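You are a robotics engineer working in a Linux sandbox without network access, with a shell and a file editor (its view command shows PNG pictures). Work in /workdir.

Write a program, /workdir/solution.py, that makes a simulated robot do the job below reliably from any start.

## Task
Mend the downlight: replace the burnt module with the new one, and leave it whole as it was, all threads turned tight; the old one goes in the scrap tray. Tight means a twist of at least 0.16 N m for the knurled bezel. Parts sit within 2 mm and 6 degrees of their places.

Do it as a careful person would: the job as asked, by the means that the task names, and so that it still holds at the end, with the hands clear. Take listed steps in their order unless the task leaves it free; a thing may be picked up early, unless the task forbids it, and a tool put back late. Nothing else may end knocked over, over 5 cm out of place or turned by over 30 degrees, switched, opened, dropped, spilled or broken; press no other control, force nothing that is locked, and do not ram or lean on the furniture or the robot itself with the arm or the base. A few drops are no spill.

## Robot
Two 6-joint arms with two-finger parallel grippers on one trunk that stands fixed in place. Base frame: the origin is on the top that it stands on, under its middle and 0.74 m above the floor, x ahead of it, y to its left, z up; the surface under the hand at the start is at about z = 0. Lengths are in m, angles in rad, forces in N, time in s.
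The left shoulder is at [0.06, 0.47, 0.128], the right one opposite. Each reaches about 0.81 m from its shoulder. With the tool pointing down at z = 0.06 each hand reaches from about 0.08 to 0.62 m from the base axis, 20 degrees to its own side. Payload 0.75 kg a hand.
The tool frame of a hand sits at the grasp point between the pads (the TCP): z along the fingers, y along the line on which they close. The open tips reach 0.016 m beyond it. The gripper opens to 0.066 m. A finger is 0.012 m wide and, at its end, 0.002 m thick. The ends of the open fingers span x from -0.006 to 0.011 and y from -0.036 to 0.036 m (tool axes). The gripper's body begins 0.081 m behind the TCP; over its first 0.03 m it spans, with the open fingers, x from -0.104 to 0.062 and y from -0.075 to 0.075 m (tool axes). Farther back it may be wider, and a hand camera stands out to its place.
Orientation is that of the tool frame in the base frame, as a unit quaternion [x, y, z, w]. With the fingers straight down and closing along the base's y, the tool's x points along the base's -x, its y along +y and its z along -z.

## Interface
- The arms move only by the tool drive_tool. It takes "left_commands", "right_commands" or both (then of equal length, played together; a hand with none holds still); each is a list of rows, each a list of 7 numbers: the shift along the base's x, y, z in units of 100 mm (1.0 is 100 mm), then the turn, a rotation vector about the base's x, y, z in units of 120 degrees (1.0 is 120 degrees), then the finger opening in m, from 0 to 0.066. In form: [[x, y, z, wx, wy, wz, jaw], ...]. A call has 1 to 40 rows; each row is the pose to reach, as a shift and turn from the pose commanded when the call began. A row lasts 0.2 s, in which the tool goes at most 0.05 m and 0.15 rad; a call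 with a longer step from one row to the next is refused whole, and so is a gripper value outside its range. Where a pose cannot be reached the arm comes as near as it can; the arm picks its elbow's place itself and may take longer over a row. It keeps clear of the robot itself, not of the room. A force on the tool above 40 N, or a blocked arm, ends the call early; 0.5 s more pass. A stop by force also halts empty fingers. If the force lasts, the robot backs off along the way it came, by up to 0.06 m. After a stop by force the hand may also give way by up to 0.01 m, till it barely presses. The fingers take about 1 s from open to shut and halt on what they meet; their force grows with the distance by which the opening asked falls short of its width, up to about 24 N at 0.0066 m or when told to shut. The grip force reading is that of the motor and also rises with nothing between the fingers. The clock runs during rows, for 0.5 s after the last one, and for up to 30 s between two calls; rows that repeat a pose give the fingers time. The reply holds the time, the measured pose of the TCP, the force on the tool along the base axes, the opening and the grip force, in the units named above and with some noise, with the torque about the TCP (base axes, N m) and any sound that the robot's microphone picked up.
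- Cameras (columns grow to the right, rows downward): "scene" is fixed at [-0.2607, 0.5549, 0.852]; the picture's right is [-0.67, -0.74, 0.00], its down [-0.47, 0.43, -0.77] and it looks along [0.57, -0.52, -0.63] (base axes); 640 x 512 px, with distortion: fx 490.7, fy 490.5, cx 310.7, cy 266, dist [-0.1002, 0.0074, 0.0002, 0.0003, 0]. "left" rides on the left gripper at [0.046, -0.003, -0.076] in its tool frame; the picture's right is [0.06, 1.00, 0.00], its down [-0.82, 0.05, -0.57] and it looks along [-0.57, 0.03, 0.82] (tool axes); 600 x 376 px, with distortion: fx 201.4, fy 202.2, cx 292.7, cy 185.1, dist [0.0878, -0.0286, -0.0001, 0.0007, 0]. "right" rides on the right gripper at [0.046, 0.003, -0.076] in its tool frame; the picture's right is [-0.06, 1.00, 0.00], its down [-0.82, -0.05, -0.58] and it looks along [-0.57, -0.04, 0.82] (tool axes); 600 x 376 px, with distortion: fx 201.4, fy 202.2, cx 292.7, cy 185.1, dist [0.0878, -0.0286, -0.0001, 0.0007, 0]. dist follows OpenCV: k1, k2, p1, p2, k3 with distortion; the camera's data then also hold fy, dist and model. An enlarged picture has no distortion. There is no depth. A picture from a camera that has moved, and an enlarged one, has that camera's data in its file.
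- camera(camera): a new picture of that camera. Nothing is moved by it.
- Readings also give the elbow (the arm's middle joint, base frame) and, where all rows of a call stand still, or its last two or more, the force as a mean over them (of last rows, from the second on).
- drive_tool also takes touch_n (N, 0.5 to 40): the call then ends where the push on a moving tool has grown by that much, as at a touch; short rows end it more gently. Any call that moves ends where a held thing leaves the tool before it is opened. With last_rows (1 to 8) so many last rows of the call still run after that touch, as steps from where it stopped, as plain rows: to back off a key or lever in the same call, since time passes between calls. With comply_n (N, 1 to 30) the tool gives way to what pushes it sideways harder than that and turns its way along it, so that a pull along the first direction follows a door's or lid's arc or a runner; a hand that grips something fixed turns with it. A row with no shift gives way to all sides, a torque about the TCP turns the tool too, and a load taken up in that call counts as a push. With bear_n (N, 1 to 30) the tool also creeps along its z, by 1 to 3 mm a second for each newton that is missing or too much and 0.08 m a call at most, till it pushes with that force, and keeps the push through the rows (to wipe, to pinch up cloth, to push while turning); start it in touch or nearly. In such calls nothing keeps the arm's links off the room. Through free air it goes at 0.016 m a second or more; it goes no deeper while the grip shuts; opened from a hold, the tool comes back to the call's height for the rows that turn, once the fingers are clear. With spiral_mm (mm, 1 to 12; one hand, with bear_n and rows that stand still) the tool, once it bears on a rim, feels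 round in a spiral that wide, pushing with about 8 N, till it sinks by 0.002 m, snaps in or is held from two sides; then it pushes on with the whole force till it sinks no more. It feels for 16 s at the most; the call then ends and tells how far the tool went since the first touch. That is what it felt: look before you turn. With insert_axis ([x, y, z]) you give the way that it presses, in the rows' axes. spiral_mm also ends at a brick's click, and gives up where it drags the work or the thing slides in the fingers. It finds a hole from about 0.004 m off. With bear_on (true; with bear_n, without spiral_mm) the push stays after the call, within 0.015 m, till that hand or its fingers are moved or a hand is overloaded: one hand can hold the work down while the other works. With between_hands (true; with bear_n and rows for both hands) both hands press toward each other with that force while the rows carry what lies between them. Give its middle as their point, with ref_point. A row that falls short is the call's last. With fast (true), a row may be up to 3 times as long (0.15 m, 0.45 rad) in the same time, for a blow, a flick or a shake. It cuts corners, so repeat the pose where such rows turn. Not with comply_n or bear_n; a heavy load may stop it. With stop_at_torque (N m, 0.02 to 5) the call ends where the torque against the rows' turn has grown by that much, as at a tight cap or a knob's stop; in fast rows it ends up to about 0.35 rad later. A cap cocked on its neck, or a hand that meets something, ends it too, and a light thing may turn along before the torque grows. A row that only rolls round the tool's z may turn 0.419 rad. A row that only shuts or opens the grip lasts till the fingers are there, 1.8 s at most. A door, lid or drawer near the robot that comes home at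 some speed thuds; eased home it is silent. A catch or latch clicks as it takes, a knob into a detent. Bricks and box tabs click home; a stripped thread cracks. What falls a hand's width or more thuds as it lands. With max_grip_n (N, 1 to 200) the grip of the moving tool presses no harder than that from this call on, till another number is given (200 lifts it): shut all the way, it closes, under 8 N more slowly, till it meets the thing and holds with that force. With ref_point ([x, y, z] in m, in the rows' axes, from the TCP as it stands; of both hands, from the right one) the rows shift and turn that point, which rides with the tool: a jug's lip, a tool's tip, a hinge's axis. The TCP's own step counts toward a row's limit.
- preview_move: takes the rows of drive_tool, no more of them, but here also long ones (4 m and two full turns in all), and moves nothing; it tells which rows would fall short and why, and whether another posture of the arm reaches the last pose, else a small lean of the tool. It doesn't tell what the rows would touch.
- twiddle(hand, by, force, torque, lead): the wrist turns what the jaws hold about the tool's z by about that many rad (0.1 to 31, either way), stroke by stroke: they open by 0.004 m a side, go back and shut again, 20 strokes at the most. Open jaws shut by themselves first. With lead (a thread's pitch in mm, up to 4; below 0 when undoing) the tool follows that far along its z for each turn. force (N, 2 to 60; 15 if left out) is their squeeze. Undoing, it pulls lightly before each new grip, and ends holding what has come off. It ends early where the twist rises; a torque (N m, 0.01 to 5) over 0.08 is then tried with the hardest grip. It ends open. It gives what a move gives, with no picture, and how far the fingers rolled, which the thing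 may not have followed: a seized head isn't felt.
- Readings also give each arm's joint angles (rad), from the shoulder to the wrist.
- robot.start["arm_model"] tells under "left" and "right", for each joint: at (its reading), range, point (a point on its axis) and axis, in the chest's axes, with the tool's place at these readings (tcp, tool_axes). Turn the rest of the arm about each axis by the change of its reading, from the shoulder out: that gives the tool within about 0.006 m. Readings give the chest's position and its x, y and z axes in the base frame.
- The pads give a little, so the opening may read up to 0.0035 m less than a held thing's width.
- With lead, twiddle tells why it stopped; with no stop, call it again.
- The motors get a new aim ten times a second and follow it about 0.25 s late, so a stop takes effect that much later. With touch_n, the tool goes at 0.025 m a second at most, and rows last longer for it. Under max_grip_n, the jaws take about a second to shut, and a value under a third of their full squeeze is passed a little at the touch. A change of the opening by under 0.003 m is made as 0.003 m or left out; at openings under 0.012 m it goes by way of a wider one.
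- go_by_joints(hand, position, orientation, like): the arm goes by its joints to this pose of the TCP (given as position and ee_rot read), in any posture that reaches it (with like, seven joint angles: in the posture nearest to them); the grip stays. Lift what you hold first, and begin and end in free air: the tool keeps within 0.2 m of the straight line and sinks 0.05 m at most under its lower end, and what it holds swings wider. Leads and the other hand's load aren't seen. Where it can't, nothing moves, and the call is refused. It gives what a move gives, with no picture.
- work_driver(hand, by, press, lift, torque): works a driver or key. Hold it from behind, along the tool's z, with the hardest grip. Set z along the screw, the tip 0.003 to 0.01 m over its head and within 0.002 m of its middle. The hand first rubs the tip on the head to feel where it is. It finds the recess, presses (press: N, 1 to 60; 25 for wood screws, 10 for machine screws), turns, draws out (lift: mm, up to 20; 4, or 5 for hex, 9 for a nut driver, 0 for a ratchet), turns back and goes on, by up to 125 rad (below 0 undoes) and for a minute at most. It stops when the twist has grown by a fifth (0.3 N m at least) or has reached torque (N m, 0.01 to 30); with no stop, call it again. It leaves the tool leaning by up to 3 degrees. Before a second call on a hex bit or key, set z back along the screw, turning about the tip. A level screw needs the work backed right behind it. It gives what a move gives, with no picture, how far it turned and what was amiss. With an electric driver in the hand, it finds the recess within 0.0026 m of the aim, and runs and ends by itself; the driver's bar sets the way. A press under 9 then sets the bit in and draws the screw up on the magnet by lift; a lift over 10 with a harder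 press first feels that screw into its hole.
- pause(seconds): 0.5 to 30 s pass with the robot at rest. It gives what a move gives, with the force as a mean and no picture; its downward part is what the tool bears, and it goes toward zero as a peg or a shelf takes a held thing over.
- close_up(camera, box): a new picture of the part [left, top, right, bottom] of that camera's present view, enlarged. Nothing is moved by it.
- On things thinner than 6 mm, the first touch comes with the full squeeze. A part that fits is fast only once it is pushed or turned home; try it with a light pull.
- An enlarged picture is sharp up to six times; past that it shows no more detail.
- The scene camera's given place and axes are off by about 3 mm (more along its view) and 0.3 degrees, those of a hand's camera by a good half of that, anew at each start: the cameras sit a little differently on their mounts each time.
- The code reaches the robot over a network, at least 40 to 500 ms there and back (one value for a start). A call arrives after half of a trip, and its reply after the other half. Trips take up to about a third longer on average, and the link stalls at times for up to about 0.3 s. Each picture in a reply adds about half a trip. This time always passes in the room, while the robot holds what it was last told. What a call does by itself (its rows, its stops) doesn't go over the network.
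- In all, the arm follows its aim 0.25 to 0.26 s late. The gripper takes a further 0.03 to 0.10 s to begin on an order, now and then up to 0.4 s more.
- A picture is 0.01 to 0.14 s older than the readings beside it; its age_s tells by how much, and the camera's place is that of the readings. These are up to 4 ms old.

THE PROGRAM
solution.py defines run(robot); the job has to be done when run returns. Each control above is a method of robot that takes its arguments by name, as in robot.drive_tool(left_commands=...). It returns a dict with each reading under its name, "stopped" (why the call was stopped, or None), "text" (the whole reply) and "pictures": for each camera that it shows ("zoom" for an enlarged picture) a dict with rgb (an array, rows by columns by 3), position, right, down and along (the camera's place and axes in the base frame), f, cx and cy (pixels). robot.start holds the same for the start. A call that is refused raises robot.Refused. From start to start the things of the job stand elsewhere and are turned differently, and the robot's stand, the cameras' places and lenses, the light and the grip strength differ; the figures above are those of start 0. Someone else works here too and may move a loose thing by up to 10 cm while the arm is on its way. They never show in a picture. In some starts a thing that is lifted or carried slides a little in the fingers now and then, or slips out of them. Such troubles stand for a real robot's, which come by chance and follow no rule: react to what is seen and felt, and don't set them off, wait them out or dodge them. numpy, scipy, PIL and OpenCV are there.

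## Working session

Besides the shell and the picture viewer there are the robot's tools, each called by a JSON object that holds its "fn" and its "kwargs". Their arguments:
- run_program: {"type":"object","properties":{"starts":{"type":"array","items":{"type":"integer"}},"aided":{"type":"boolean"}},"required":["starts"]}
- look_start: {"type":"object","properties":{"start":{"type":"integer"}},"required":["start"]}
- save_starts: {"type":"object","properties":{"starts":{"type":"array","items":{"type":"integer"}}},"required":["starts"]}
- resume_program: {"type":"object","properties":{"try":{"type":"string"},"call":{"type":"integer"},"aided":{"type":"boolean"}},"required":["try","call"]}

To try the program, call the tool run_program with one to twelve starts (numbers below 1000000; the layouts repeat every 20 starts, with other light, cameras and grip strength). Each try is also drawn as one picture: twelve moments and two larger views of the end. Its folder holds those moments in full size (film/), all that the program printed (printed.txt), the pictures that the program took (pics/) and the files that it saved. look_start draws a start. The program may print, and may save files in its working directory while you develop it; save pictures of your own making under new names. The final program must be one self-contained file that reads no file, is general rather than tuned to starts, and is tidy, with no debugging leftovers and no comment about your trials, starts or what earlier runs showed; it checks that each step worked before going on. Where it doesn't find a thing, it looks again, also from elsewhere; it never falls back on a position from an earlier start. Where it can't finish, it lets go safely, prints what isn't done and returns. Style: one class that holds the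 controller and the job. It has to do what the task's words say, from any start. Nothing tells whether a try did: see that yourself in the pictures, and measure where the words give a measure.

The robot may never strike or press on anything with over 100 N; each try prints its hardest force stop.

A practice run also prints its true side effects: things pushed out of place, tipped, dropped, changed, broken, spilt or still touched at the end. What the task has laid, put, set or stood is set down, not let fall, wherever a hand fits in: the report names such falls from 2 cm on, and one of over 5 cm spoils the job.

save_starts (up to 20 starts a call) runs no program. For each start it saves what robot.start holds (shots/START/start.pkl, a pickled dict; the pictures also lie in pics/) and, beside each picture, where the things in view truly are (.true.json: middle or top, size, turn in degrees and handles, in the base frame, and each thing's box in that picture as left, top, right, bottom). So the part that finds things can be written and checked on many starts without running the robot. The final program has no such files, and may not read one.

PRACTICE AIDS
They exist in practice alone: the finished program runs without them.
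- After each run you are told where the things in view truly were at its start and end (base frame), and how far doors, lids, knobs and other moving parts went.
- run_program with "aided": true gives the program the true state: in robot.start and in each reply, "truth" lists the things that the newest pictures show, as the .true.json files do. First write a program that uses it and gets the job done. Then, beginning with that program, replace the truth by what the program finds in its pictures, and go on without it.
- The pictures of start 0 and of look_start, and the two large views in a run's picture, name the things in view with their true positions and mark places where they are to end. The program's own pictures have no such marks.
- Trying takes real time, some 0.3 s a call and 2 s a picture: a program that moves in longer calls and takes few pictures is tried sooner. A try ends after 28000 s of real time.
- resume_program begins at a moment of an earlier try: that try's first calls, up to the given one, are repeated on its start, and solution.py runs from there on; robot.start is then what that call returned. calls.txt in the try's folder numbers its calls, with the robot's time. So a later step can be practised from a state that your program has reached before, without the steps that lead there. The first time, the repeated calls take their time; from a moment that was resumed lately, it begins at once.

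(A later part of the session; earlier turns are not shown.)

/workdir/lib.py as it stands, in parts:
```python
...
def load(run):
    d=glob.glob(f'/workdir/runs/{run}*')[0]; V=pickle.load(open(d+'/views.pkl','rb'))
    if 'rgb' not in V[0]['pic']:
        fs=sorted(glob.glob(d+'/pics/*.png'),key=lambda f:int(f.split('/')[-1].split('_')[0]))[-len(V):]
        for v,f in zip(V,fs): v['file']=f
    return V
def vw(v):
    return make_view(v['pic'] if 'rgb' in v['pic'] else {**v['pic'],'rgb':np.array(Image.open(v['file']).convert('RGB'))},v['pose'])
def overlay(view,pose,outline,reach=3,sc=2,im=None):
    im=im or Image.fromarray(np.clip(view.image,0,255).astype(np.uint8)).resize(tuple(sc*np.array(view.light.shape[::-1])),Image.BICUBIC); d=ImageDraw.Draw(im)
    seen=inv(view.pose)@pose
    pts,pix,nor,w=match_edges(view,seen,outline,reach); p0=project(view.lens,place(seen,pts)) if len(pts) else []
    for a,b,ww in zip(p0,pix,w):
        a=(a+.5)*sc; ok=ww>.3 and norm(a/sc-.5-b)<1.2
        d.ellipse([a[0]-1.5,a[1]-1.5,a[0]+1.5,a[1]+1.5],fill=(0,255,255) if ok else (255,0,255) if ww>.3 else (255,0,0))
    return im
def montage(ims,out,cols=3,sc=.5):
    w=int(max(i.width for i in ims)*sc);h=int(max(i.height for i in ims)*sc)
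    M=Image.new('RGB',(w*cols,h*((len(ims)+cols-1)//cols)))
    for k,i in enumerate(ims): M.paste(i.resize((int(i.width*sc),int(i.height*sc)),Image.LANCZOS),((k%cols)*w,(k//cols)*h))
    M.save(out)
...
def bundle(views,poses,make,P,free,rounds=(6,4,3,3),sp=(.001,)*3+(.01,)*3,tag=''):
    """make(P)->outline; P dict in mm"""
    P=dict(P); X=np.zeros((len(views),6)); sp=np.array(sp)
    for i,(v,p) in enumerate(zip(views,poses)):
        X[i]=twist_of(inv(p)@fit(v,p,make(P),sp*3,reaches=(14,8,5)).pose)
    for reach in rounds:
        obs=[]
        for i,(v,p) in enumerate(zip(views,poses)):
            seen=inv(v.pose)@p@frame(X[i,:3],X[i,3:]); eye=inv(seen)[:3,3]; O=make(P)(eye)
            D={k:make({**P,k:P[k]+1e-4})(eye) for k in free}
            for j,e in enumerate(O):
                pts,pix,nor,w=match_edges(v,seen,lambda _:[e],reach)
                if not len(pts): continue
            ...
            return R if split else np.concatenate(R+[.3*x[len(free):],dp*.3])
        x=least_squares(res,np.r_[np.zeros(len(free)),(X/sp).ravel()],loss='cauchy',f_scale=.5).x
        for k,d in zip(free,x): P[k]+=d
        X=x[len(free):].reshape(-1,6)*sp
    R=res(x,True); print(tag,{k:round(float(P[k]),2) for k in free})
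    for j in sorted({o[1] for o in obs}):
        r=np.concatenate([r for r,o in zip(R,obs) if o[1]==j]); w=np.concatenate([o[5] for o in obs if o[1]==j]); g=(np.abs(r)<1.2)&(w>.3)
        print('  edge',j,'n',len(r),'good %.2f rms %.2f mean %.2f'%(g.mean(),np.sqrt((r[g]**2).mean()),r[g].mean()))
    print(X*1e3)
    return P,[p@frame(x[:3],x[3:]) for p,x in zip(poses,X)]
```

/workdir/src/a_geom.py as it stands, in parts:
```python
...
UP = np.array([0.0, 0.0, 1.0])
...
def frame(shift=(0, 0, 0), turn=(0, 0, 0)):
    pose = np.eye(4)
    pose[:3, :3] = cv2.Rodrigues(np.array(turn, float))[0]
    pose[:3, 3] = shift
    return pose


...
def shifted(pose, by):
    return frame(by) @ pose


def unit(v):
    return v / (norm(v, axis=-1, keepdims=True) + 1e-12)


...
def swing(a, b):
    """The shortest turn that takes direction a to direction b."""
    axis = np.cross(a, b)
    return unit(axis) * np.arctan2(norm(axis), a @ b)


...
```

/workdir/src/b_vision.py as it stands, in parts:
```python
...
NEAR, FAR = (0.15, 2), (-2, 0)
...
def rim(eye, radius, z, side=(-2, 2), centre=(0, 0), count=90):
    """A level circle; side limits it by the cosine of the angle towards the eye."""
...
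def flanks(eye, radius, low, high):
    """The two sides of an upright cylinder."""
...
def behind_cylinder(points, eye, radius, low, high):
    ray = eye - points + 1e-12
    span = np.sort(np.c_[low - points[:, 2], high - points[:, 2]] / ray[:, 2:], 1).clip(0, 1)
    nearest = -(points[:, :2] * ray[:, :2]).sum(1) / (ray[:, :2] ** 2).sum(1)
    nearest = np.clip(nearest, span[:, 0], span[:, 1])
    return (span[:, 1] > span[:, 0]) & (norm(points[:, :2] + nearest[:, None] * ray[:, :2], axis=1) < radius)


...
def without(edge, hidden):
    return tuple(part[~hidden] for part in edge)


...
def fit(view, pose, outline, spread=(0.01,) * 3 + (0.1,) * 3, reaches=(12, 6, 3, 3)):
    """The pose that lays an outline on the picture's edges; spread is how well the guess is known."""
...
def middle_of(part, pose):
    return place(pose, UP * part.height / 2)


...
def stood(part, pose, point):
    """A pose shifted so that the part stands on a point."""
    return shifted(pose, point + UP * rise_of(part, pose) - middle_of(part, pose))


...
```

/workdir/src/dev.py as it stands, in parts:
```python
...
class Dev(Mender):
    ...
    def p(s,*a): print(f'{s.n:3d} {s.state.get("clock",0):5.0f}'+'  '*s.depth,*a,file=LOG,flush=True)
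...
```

View /workdir/mine/s1.png

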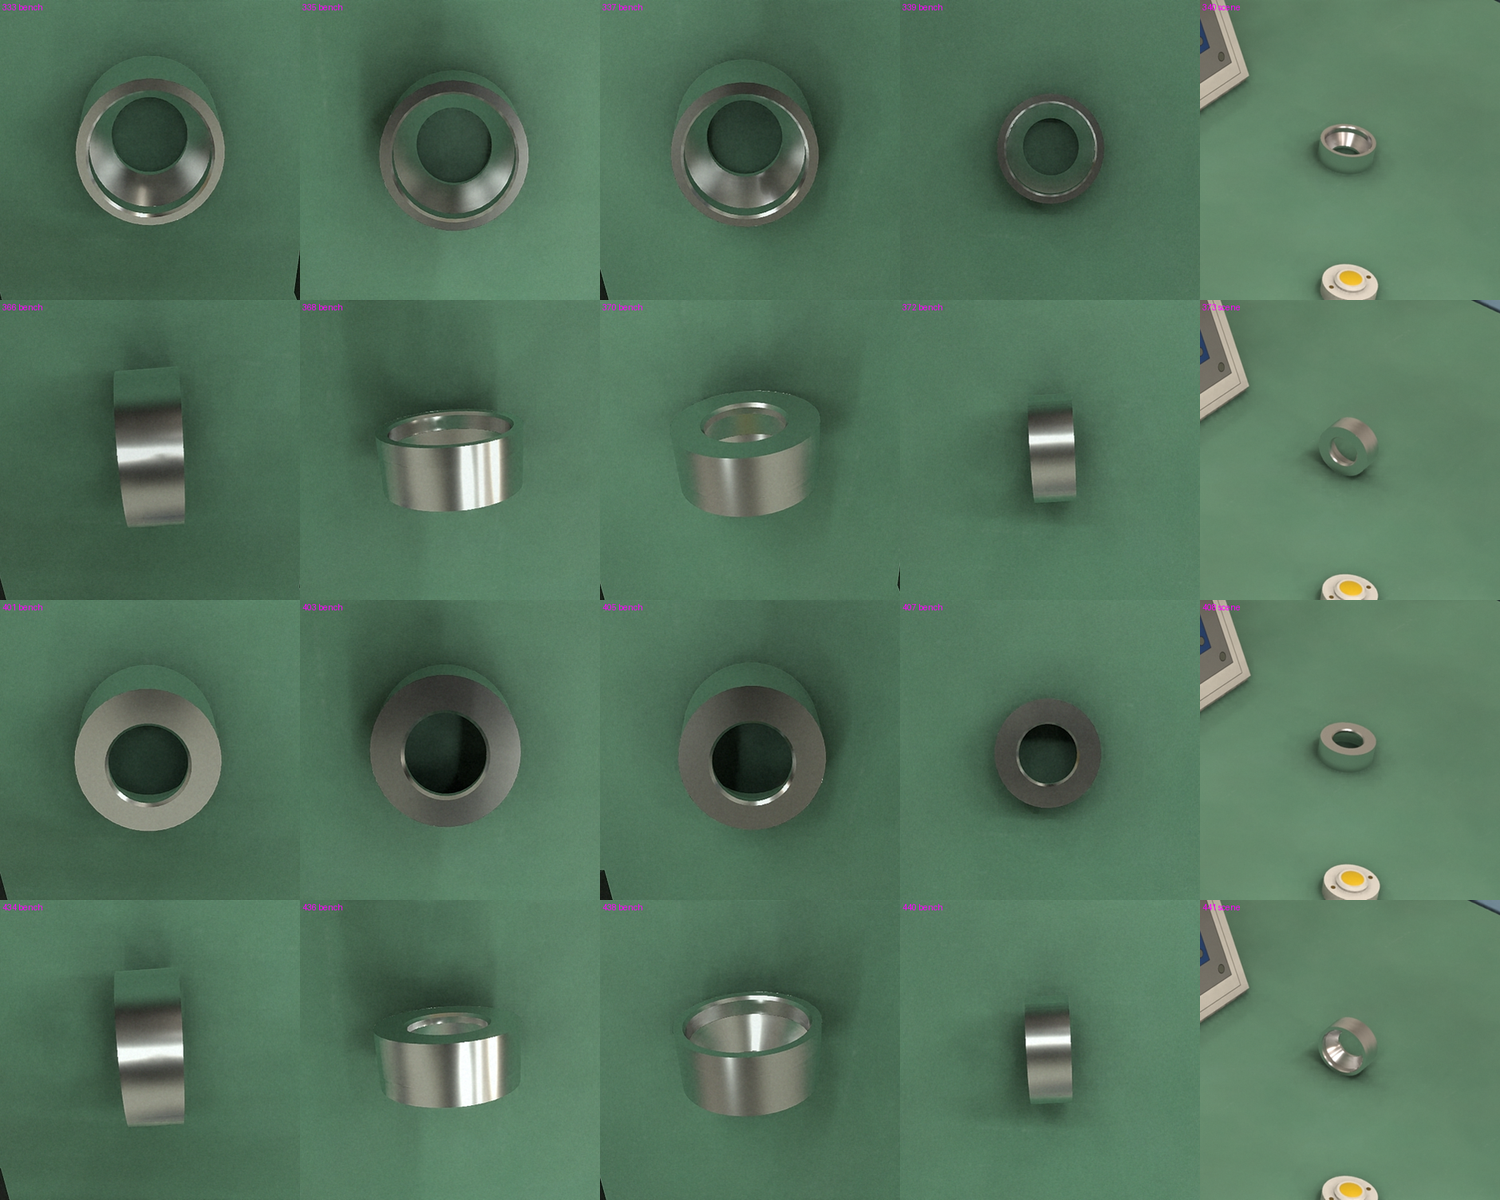

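View /workdir/mine/s2.png

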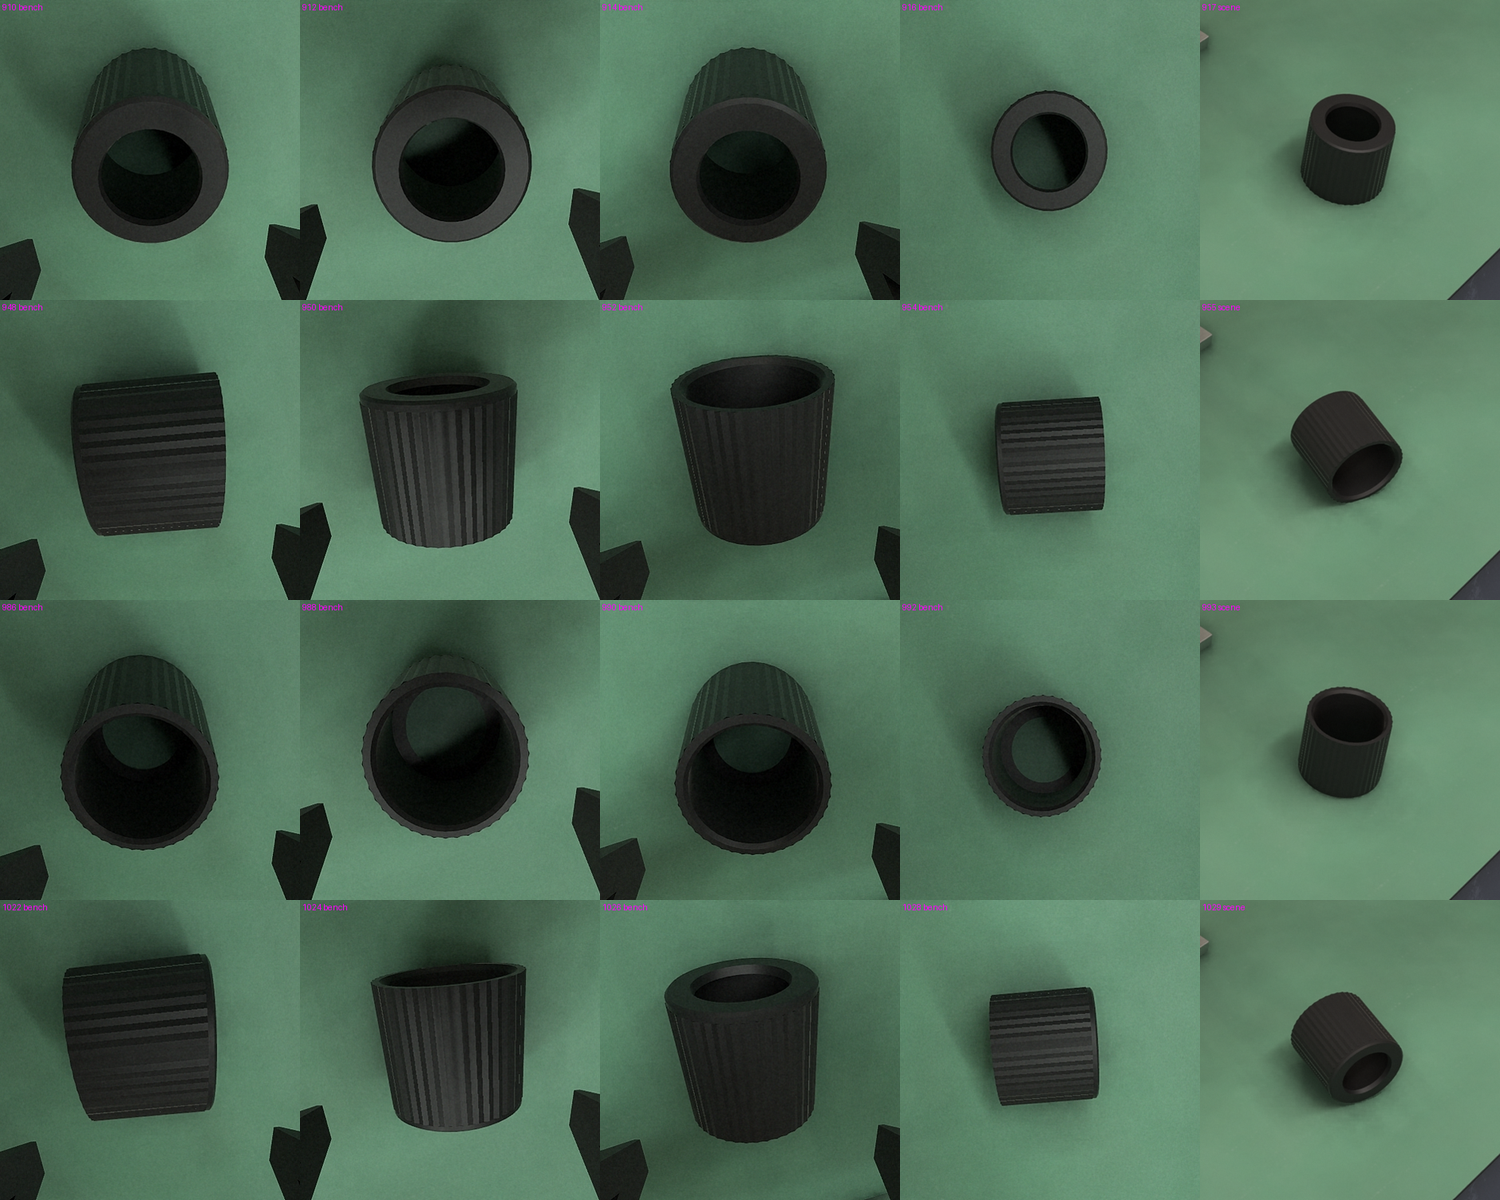

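View /workdir/mine/s3.png

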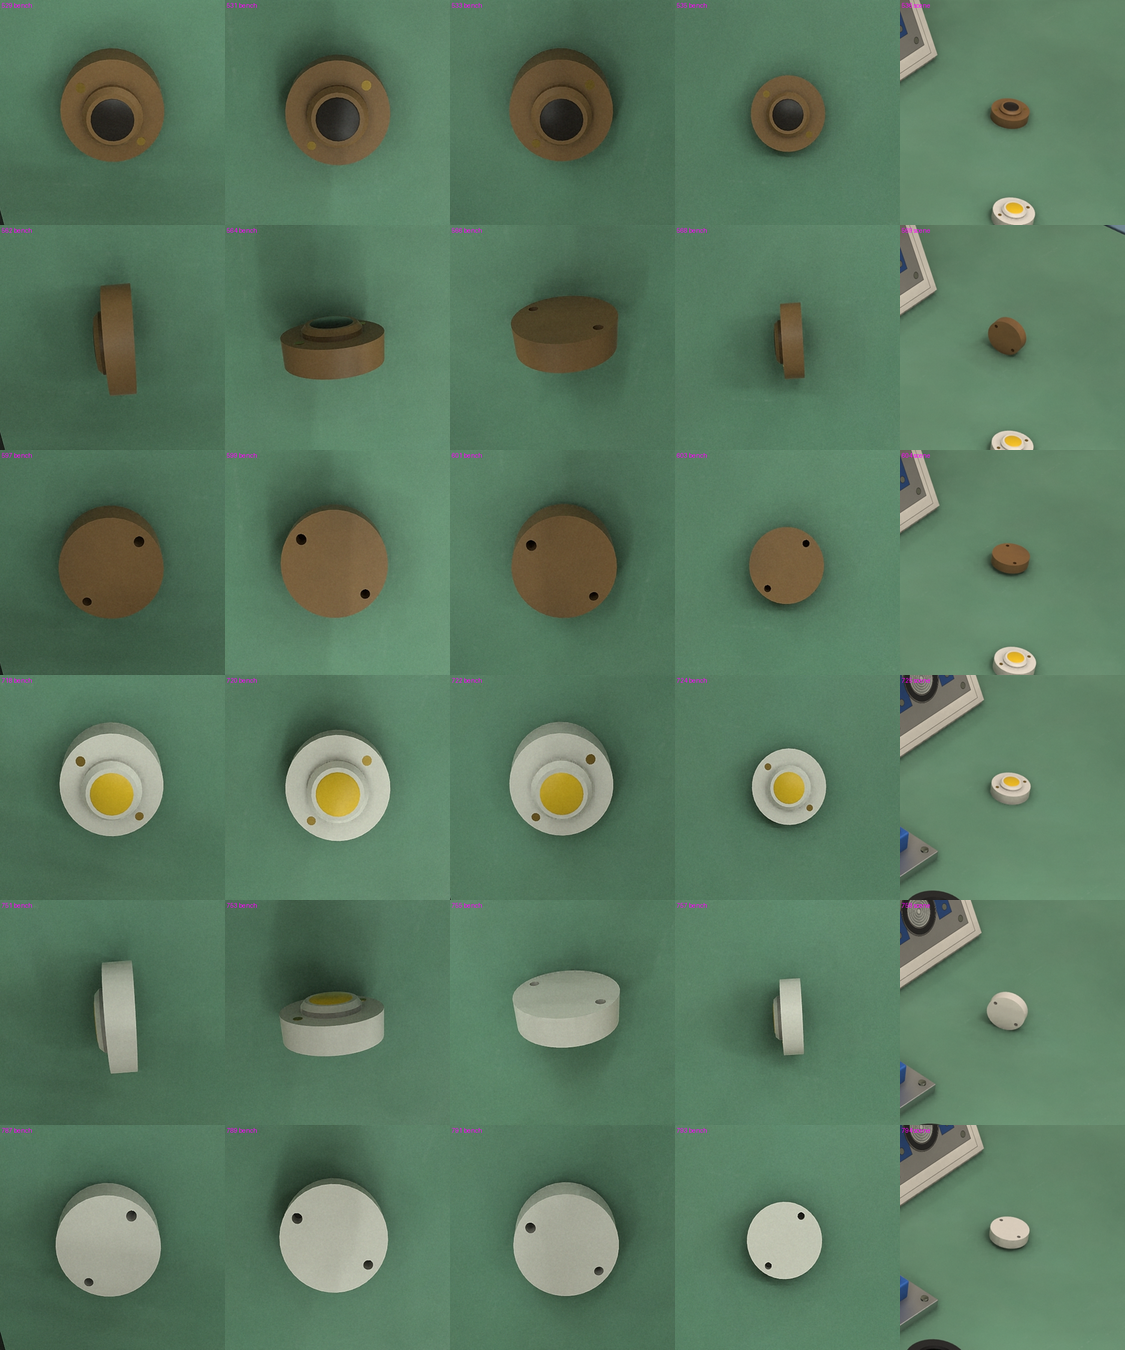

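```bash
cd /workdir; cat > an41.py <<'E'
from lib import *
def only(edge,keep): return tuple(p[keep] for p in edge)
def turned(eye, corners):
    corners = np.array(corners)
    faces = np.vstack([(0, -1), unit(np.diff(corners, axis=0))[:, ::-1] * (1, -1), (0, 1)])
    edges = []
    for (radius, z), below, above in zip(corners, faces, faces[1:]):
        points, along, out = rim(eye, radius, z)
        normals = [out * face[0] + UP * face[1] for face in (below, above)]
        shown = [(normal * (eye - points)).sum(1) > 0 for normal in normals]
        edges.append(only((points, along, sum(normals)), shown[0] != shown[1]))
    wall = corners[corners[:, 0] == corners[:, 0].max()]
    return edges+[flanks(eye, *wall[0], wall[1, 1])]
def face(eye,r,z,way,side=(-2,2),**k):
    e=rim(eye,r,z,side,**k); return only(e,np.full(len(e[0]),way*(eye[2]-z)>0.1*norm(eye[:2])))
m=1e-3
def mk_bezel(P):
    return lambda eye:[(e,'dim','lighter') for e in turned(eye,[(P['r']*m,0),(P['r']*m,P['w']*m),(P['rt']*m,.0515)])]+[(face(eye,P['h']*m,.0515,1),'any','any'),(face(eye,P['b']*m,0,-1),'any','any'),(face(eye,P['b2']*m,P['z2']*m,-1,FAR),'any','any')]
def mk_lens(P):
    def f(eye):
        disc=turned(eye,[(.0225,.005),(.0225,P['w']*m),(P['rt']*m,.013)]); boss=turned(eye,[(P['rb']*m,0),(P['b']*m,P['zb']*m),(P['b']*m,.005)])
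        return [(without(e,behind_cylinder(e[0],eye,.0175,0,.005)),'any','any') for e in disc]+[(without(e,behind_cylinder(e[0],eye,.0225,.0049,.013)),'any','any') for e in boss]+[
            (face(eye,P['r1']*m,.013,1),'any','lighter'),(face(eye,P['r2']*m,.013,1),'any','darker'),(face(eye,.0225,.005,-1,NEAR),'any','any'),(face(eye,.0225,P['w']*m,1,NEAR),'any','any'),(face(eye,P['rb']*m,0,-1,NEAR),'any','any'),(face(eye,P['b']*m,P['zb']*m,-1,NEAR),'any','any')]
    return f
def mk_refl(P):
    def f(eye):
        return [(e,'any','any') for e in turned(eye,[(.0225,0),(.0225,.018)])]+[(face(eye,.0225,.018,1,NEAR),'any','any'),(face(eye,.0225,0,-1,NEAR),'any','any'),(face(eye,P['t']*m,.018,1),'any','any'),(face(eye,P['b']*m,0,-1),'any','any')]
    return f
def mk_mod(P):
    def f(eye):
        body=turned(eye,[(.0205,0),(.0205,.011)]); dome=turned(eye,[(P['d']*m,.011),(P['d']*m,P['zd']*m),(P['dt']*m,P['zt']*m)])
        return [(without(e,behind_cylinder(e[0],eye,.0115,.011,.015)),'any','any') for e in body]+[(without(e,behind_cylinder(e[0],eye,.0205,0,.0111)),'any','any') for e in dome]+[(face(eye,.0205,.011,1,NEAR),'any','any'),(face(eye,.0205,0,-1,NEAR),'any','any'),(face(eye,.0085,.015,1),'any','any')]
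    return f
if __name__=='__main__':
    V=load('029')
    for name,mk,P in (('bezel',mk_bezel,dict(r=28.8,w=49.8,rt=27.5,h=19.03,b=25.5,b2=24,z2=1.5)),('lens',mk_lens,dict(w=11.8,rt=21.3,rb=17,b=18,zb=1,r1=16.36,r2=14.85)),('reflector',mk_refl,dict(t=19.3,b=12.5)),('new module',mk_mod,dict(d=11.5,zd=13.5,dt=10.5,zt=14.8))):
        vs=[v for v in V if v.get('part')==name and v.get('kind') in('bench',)][:16]
        views=[vw(v) for v in vs]; poses=[]
        part={'bezel':(.0287,.0515),'lens':(.0225,.013),'reflector':(.0225,.018),'new module':(.0205,.015)}[name]; part=SimpleNamespace(radius=part[0],height=part[1])
        for v,view in zip(vs,views):
            g=v['guess']; a=g[:3,2]; want=unit(a*(1,1,0)) if abs(a[2])<.5 else UP*np.sign(a[2]); c=middle_of(part,g)
            g=stood(part,frame(turn=swing(a,want))@g,c*(1,1,0)); best=None
            for dx in (0,-.003,.003):
              for dy in (0,-.003,.003):
                f=fit(view,shifted(g,(dx,dy,0)),mk(P),(.003,)*3+(.03,)*3,reaches=(6,6,4,3))
                if best is None or f.count>best.count: best=f
            poses.append(best.pose)
        P,poses=bundle(views,poses,mk,P,list(P),rounds=(4,3,3),tag=name)
        montage([overlay(v,p,mk(P)).crop((250,30,950,720)) for v,p in zip(views,poses)],f'mine/b_{name[:3]}.png',4,.5)
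E
sed -i 's/reaches=(14,8,5)).pose/reaches=(4,3)).pose/; s/^    print(X\*1e3)$//' lib.py; time python an41.py
```

```text
bezel {'r': 28.62, 'w': 49.87, 'rt': 27.22, 'h': 18.87, 'b': 25.69, 'b2': 24.13, 'z2': 1.96}
  edge 0 n 706 good 0.96 rms 0.46 mean 0.15
  edge 1 n 406 good 0.96 rms 0.40 mean 0.16
  edge 2 n 296 good 0.93 rms 0.23 mean -0.01
  edge 3 n 1056 good 0.90 rms 0.19 mean -0.06
  edge 4 n 540 good 0.97 rms 0.24 mean 0.01
  edge 5 n 540 good 0.88 rms 0.22 mean -0.01
  edge 6 n 353 good 0.73 rms 0.31 mean -0.02
lens {'w': 11.74, 'rt': 21.3, 'rb': 16.56, 'b': 18.27, 'zb': 2.08, 'r1': 16.37, 'r2': 14.88}
  edge 0 n 573 good 0.89 rms 0.24 mean 0.01
  edge 1 n 419 good 0.94 rms 0.21 mean 0.03
  edge 2 n 298 good 0.84 rms 0.27 mean -0.05
  edge 3 n 128 good 0.91 rms 0.18 mean 0.07
  edge 4 n 311 good 0.89 rms 0.21 mean -0.04
  edge 5 n 248 good 0.64 rms 0.35 mean 0.02
  edge 7 n 40 good 0.95 rms 0.14 mean -0.03
  edge 8 n 540 good 0.68 rms 0.27 mean -0.01
  edge 9 n 540 good 0.67 rms 0.29 mean -0.01
  edge 10 n 174 good 0.95 rms 0.19 mean -0.01
  edge 11 n 166 good 0.60 rms 0.27 mean -0.08
  edge 12 n 195 good 0.87 rms 0.15 mean -0.01
  edge 13 n 188 good 0.72 rms 0.36 mean 0.02
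reflector {'t': 19.59, 'b': 12.33}
  edge 0 n 699 good 0.86 rms 0.33 mean -0.11
  edge 1 n 717 good 0.88 rms 0.29 mean -0.02
  edge 2 n 384 good 0.75 rms 0.36 mean 0.09
  edge 3 n 161 good 0.90 rms 0.21 mean 0.02
  edge 4 n 168 good 0.89 rms 0.39 mean 0.25
  edge 5 n 540 good 0.87 rms 0.22 mean 0.01
  edge 6 n 540 good 0.67 rms 0.55 mean -0.02
new module {'d': 11.99, 'zd': 12.89, 'dt': 9.9, 'zt': 15.17}
  edge 0 n 711 good 1.00 rms 0.14 mean -0.02
  edge 1 n 653 good 0.99 rms 0.14 mean -0.02
  edge 2 n 224 good 0.98 rms 0.23 mean 0.09
  edge 4 n 235 good 0.59 rms 0.29 mean -0.04
  edge 5 n 262 good 0.97 rms 0.34 mean 0.01
  edge 6 n 18 good 0.83 rms 0.33 mean 0.06
  edge 7 n 175 good 0.97 rms 0.17 mean -0.00
  edge 8 n 173 good 0.95 rms 0.18 mean 0.04
  edge 9 n 540 good 0.95 rms 0.16 mean 0.03
real	2m36.341s
user	2m58.117s
sys	0m0.455s
```

```bash
cd /workdir; for r in runs/02[678]_*; do echo -n "$r "; awk '/CALIBRATE/{f=1} /MARK s2/{f=0} f&&/correct/{printf "%s ", $6}' $r/log.txt | cut -c1-80; echo; done | grep -v '^$' | head -40; cat kin.py | head -30
```

```text
runs/026_start22 0.98 0.97 0.75 0.97 0.98 0.73 0.99 
runs/026_start23 0.97 0.97 0.76 0.96 1.00 0.72 0.98 
runs/026_start24 0.96 0.96 0.74 0.95 0.90 0.76 0.99 
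runs/026_start25 0.98 0.97 0.72 1.00 0.98 0.77 0.99 
runs/026_start26 0.97 0.97 0.68 0.96 0.95 0.72 1.00 
runs/026_start27 0.94 0.94 0.88 1.00 0.98 0.73 0.91 
runs/026_start28 0.97 1.00 0.77 1.00 0.90 0.72 0.97 
runs/026_start29 0.92 0.97 0.73 1.00 0.99 0.73 0.91 
runs/026_start30 0.94 0.97 0.96 0.93 0.88 0.84 0.96 
runs/026_start31 0.99 0.96 0.95 0.86 0.86 0.72 0.98 
runs/026_start32 0.94 0.98 1.00 0.95 0.88 0.73 
runs/026_start33 0.97 0.96 0.96 0.94 0.91 0.76 
runs/027_start30 0.95 0.97 0.96 0.73 0.77 1.00 0.97 
runs/027_start31 0.99 0.96 0.95 0.74 0.67 0.99 0.98 
runs/027_start32 0.94 0.97 1.00 0.72 0.77 1.00 0.99 
runs/027_start33 0.99 0.97 0.97 0.72 0.75 1.00 0.96 
runs/027_start34 0.90 0.97 1.00 0.72 0.79 1.00 0.99 
runs/027_start35 0.99 0.98 0.96 0.75 0.70 1.00 1.00 
runs/027_start36 0.97 0.97 0.96 0.74 0.75 0.99 0.99 
runs/027_start37 0.98 0.97 0.99 0.74 0.72 1.00 0.91 
runs/027_start38 0.96 0.95 0.73 0.95 0.89 0.72 0.95 
runs/027_start39 0.97 0.72 1.00 0.99 0.78 0.96 
runs/027_start40 0.94 0.97 0.78 0.99 0.88 0.71 0.97 
runs/027_start41 0.94 0.95 0.85 0.99 1.00 0.75 0.97 
runs/028_start42 0.98 0.98 0.69 0.97 0.97 0.70 0.98 
runs/028_start43 0.98 0.97 0.72 0.96 0.98 0.72 1.00 
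runs/028_start44 0.89 0.96 0.74 1.00 0.89 0.76 0.94 
runs/028_start45 0.96 0.97 0.73 1.00 0.97 0.78 1.00 
runs/028_start46 0.97 0.94 0.68 0.97 0.98 0.78 0.99 
runs/028_start47 0.93 0.94 0.82 1.00 0.90 0.75 0.93 
runs/028_start48 0.95 0.98 0.76 0.99 0.94 0.74 0.94 
runs/028_start49 0.94 0.97 0.73 1.00 1.00 0.74 0.98 
runs/028_start50 0.97 0.96 1.00 0.74 0.79 0.97 0.96 
runs/028_start51 0.97 0.95 0.96 0.75 0.74 1.00 0.94 
runs/028_start52 0.54 0.50 1.00 0.74 0.73 0.97 0.97 0.97 0.96 0.97 0.99 0.99 1.00 0.75 0.74 0.53 
runs/028_start53 0.98 0.97 1.00 0.72 0.67 1.00 0.98 
import numpy as np
from scipy.spatial.transform import Rotation as Rot
class Kin:
    def __init__(s, m, chest=(0,0,.128)):
        k=[0,1,3,4,5,6]; s.k=k
        s.at=np.array(m['at'])[k]; s.pt=np.array(m['point'])[k]+chest; s.ax=np.array(m['axis'])[k]
        s.ax/=np.linalg.norm(s.ax,axis=1)[:,None]
        s.tcp=np.array(m['tcp'])+chest; s.R=Rot.from_matrix(np.array(m['tool_axes']).T).as_matrix()
    def fk(s,q):
        R=np.eye(3); t=np.zeros(3); A=[];P=[]
        for a,p,d in zip(s.ax,s.pt,q-s.at):
            A.append(R@a);P.append(R@p+t)
            r=Rot.from_rotvec(a*d).as_matrix()
            t=t+R@(p-r@p); R=R@r
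        p=R@s.tcp+t; A=np.array(A);P=np.array(P)
        return p,R@s.R,np.vstack([np.cross(A,p-P).T,A.T])
    def ik(s,p,R,q):
        q=np.array(q,float)
        for i in range(30):
            p0,R0,J=s.fk(q)
            e=np.r_[p-p0,Rot.from_matrix(R@R0.T).as_rotvec()]
            if np.abs(e).max()<1e-7: break
            d=np.linalg.solve(J.T@J+1e-8*np.eye(6),J.T@e); q+=d*min(1,.3/np.abs(d).max())
        return q
```

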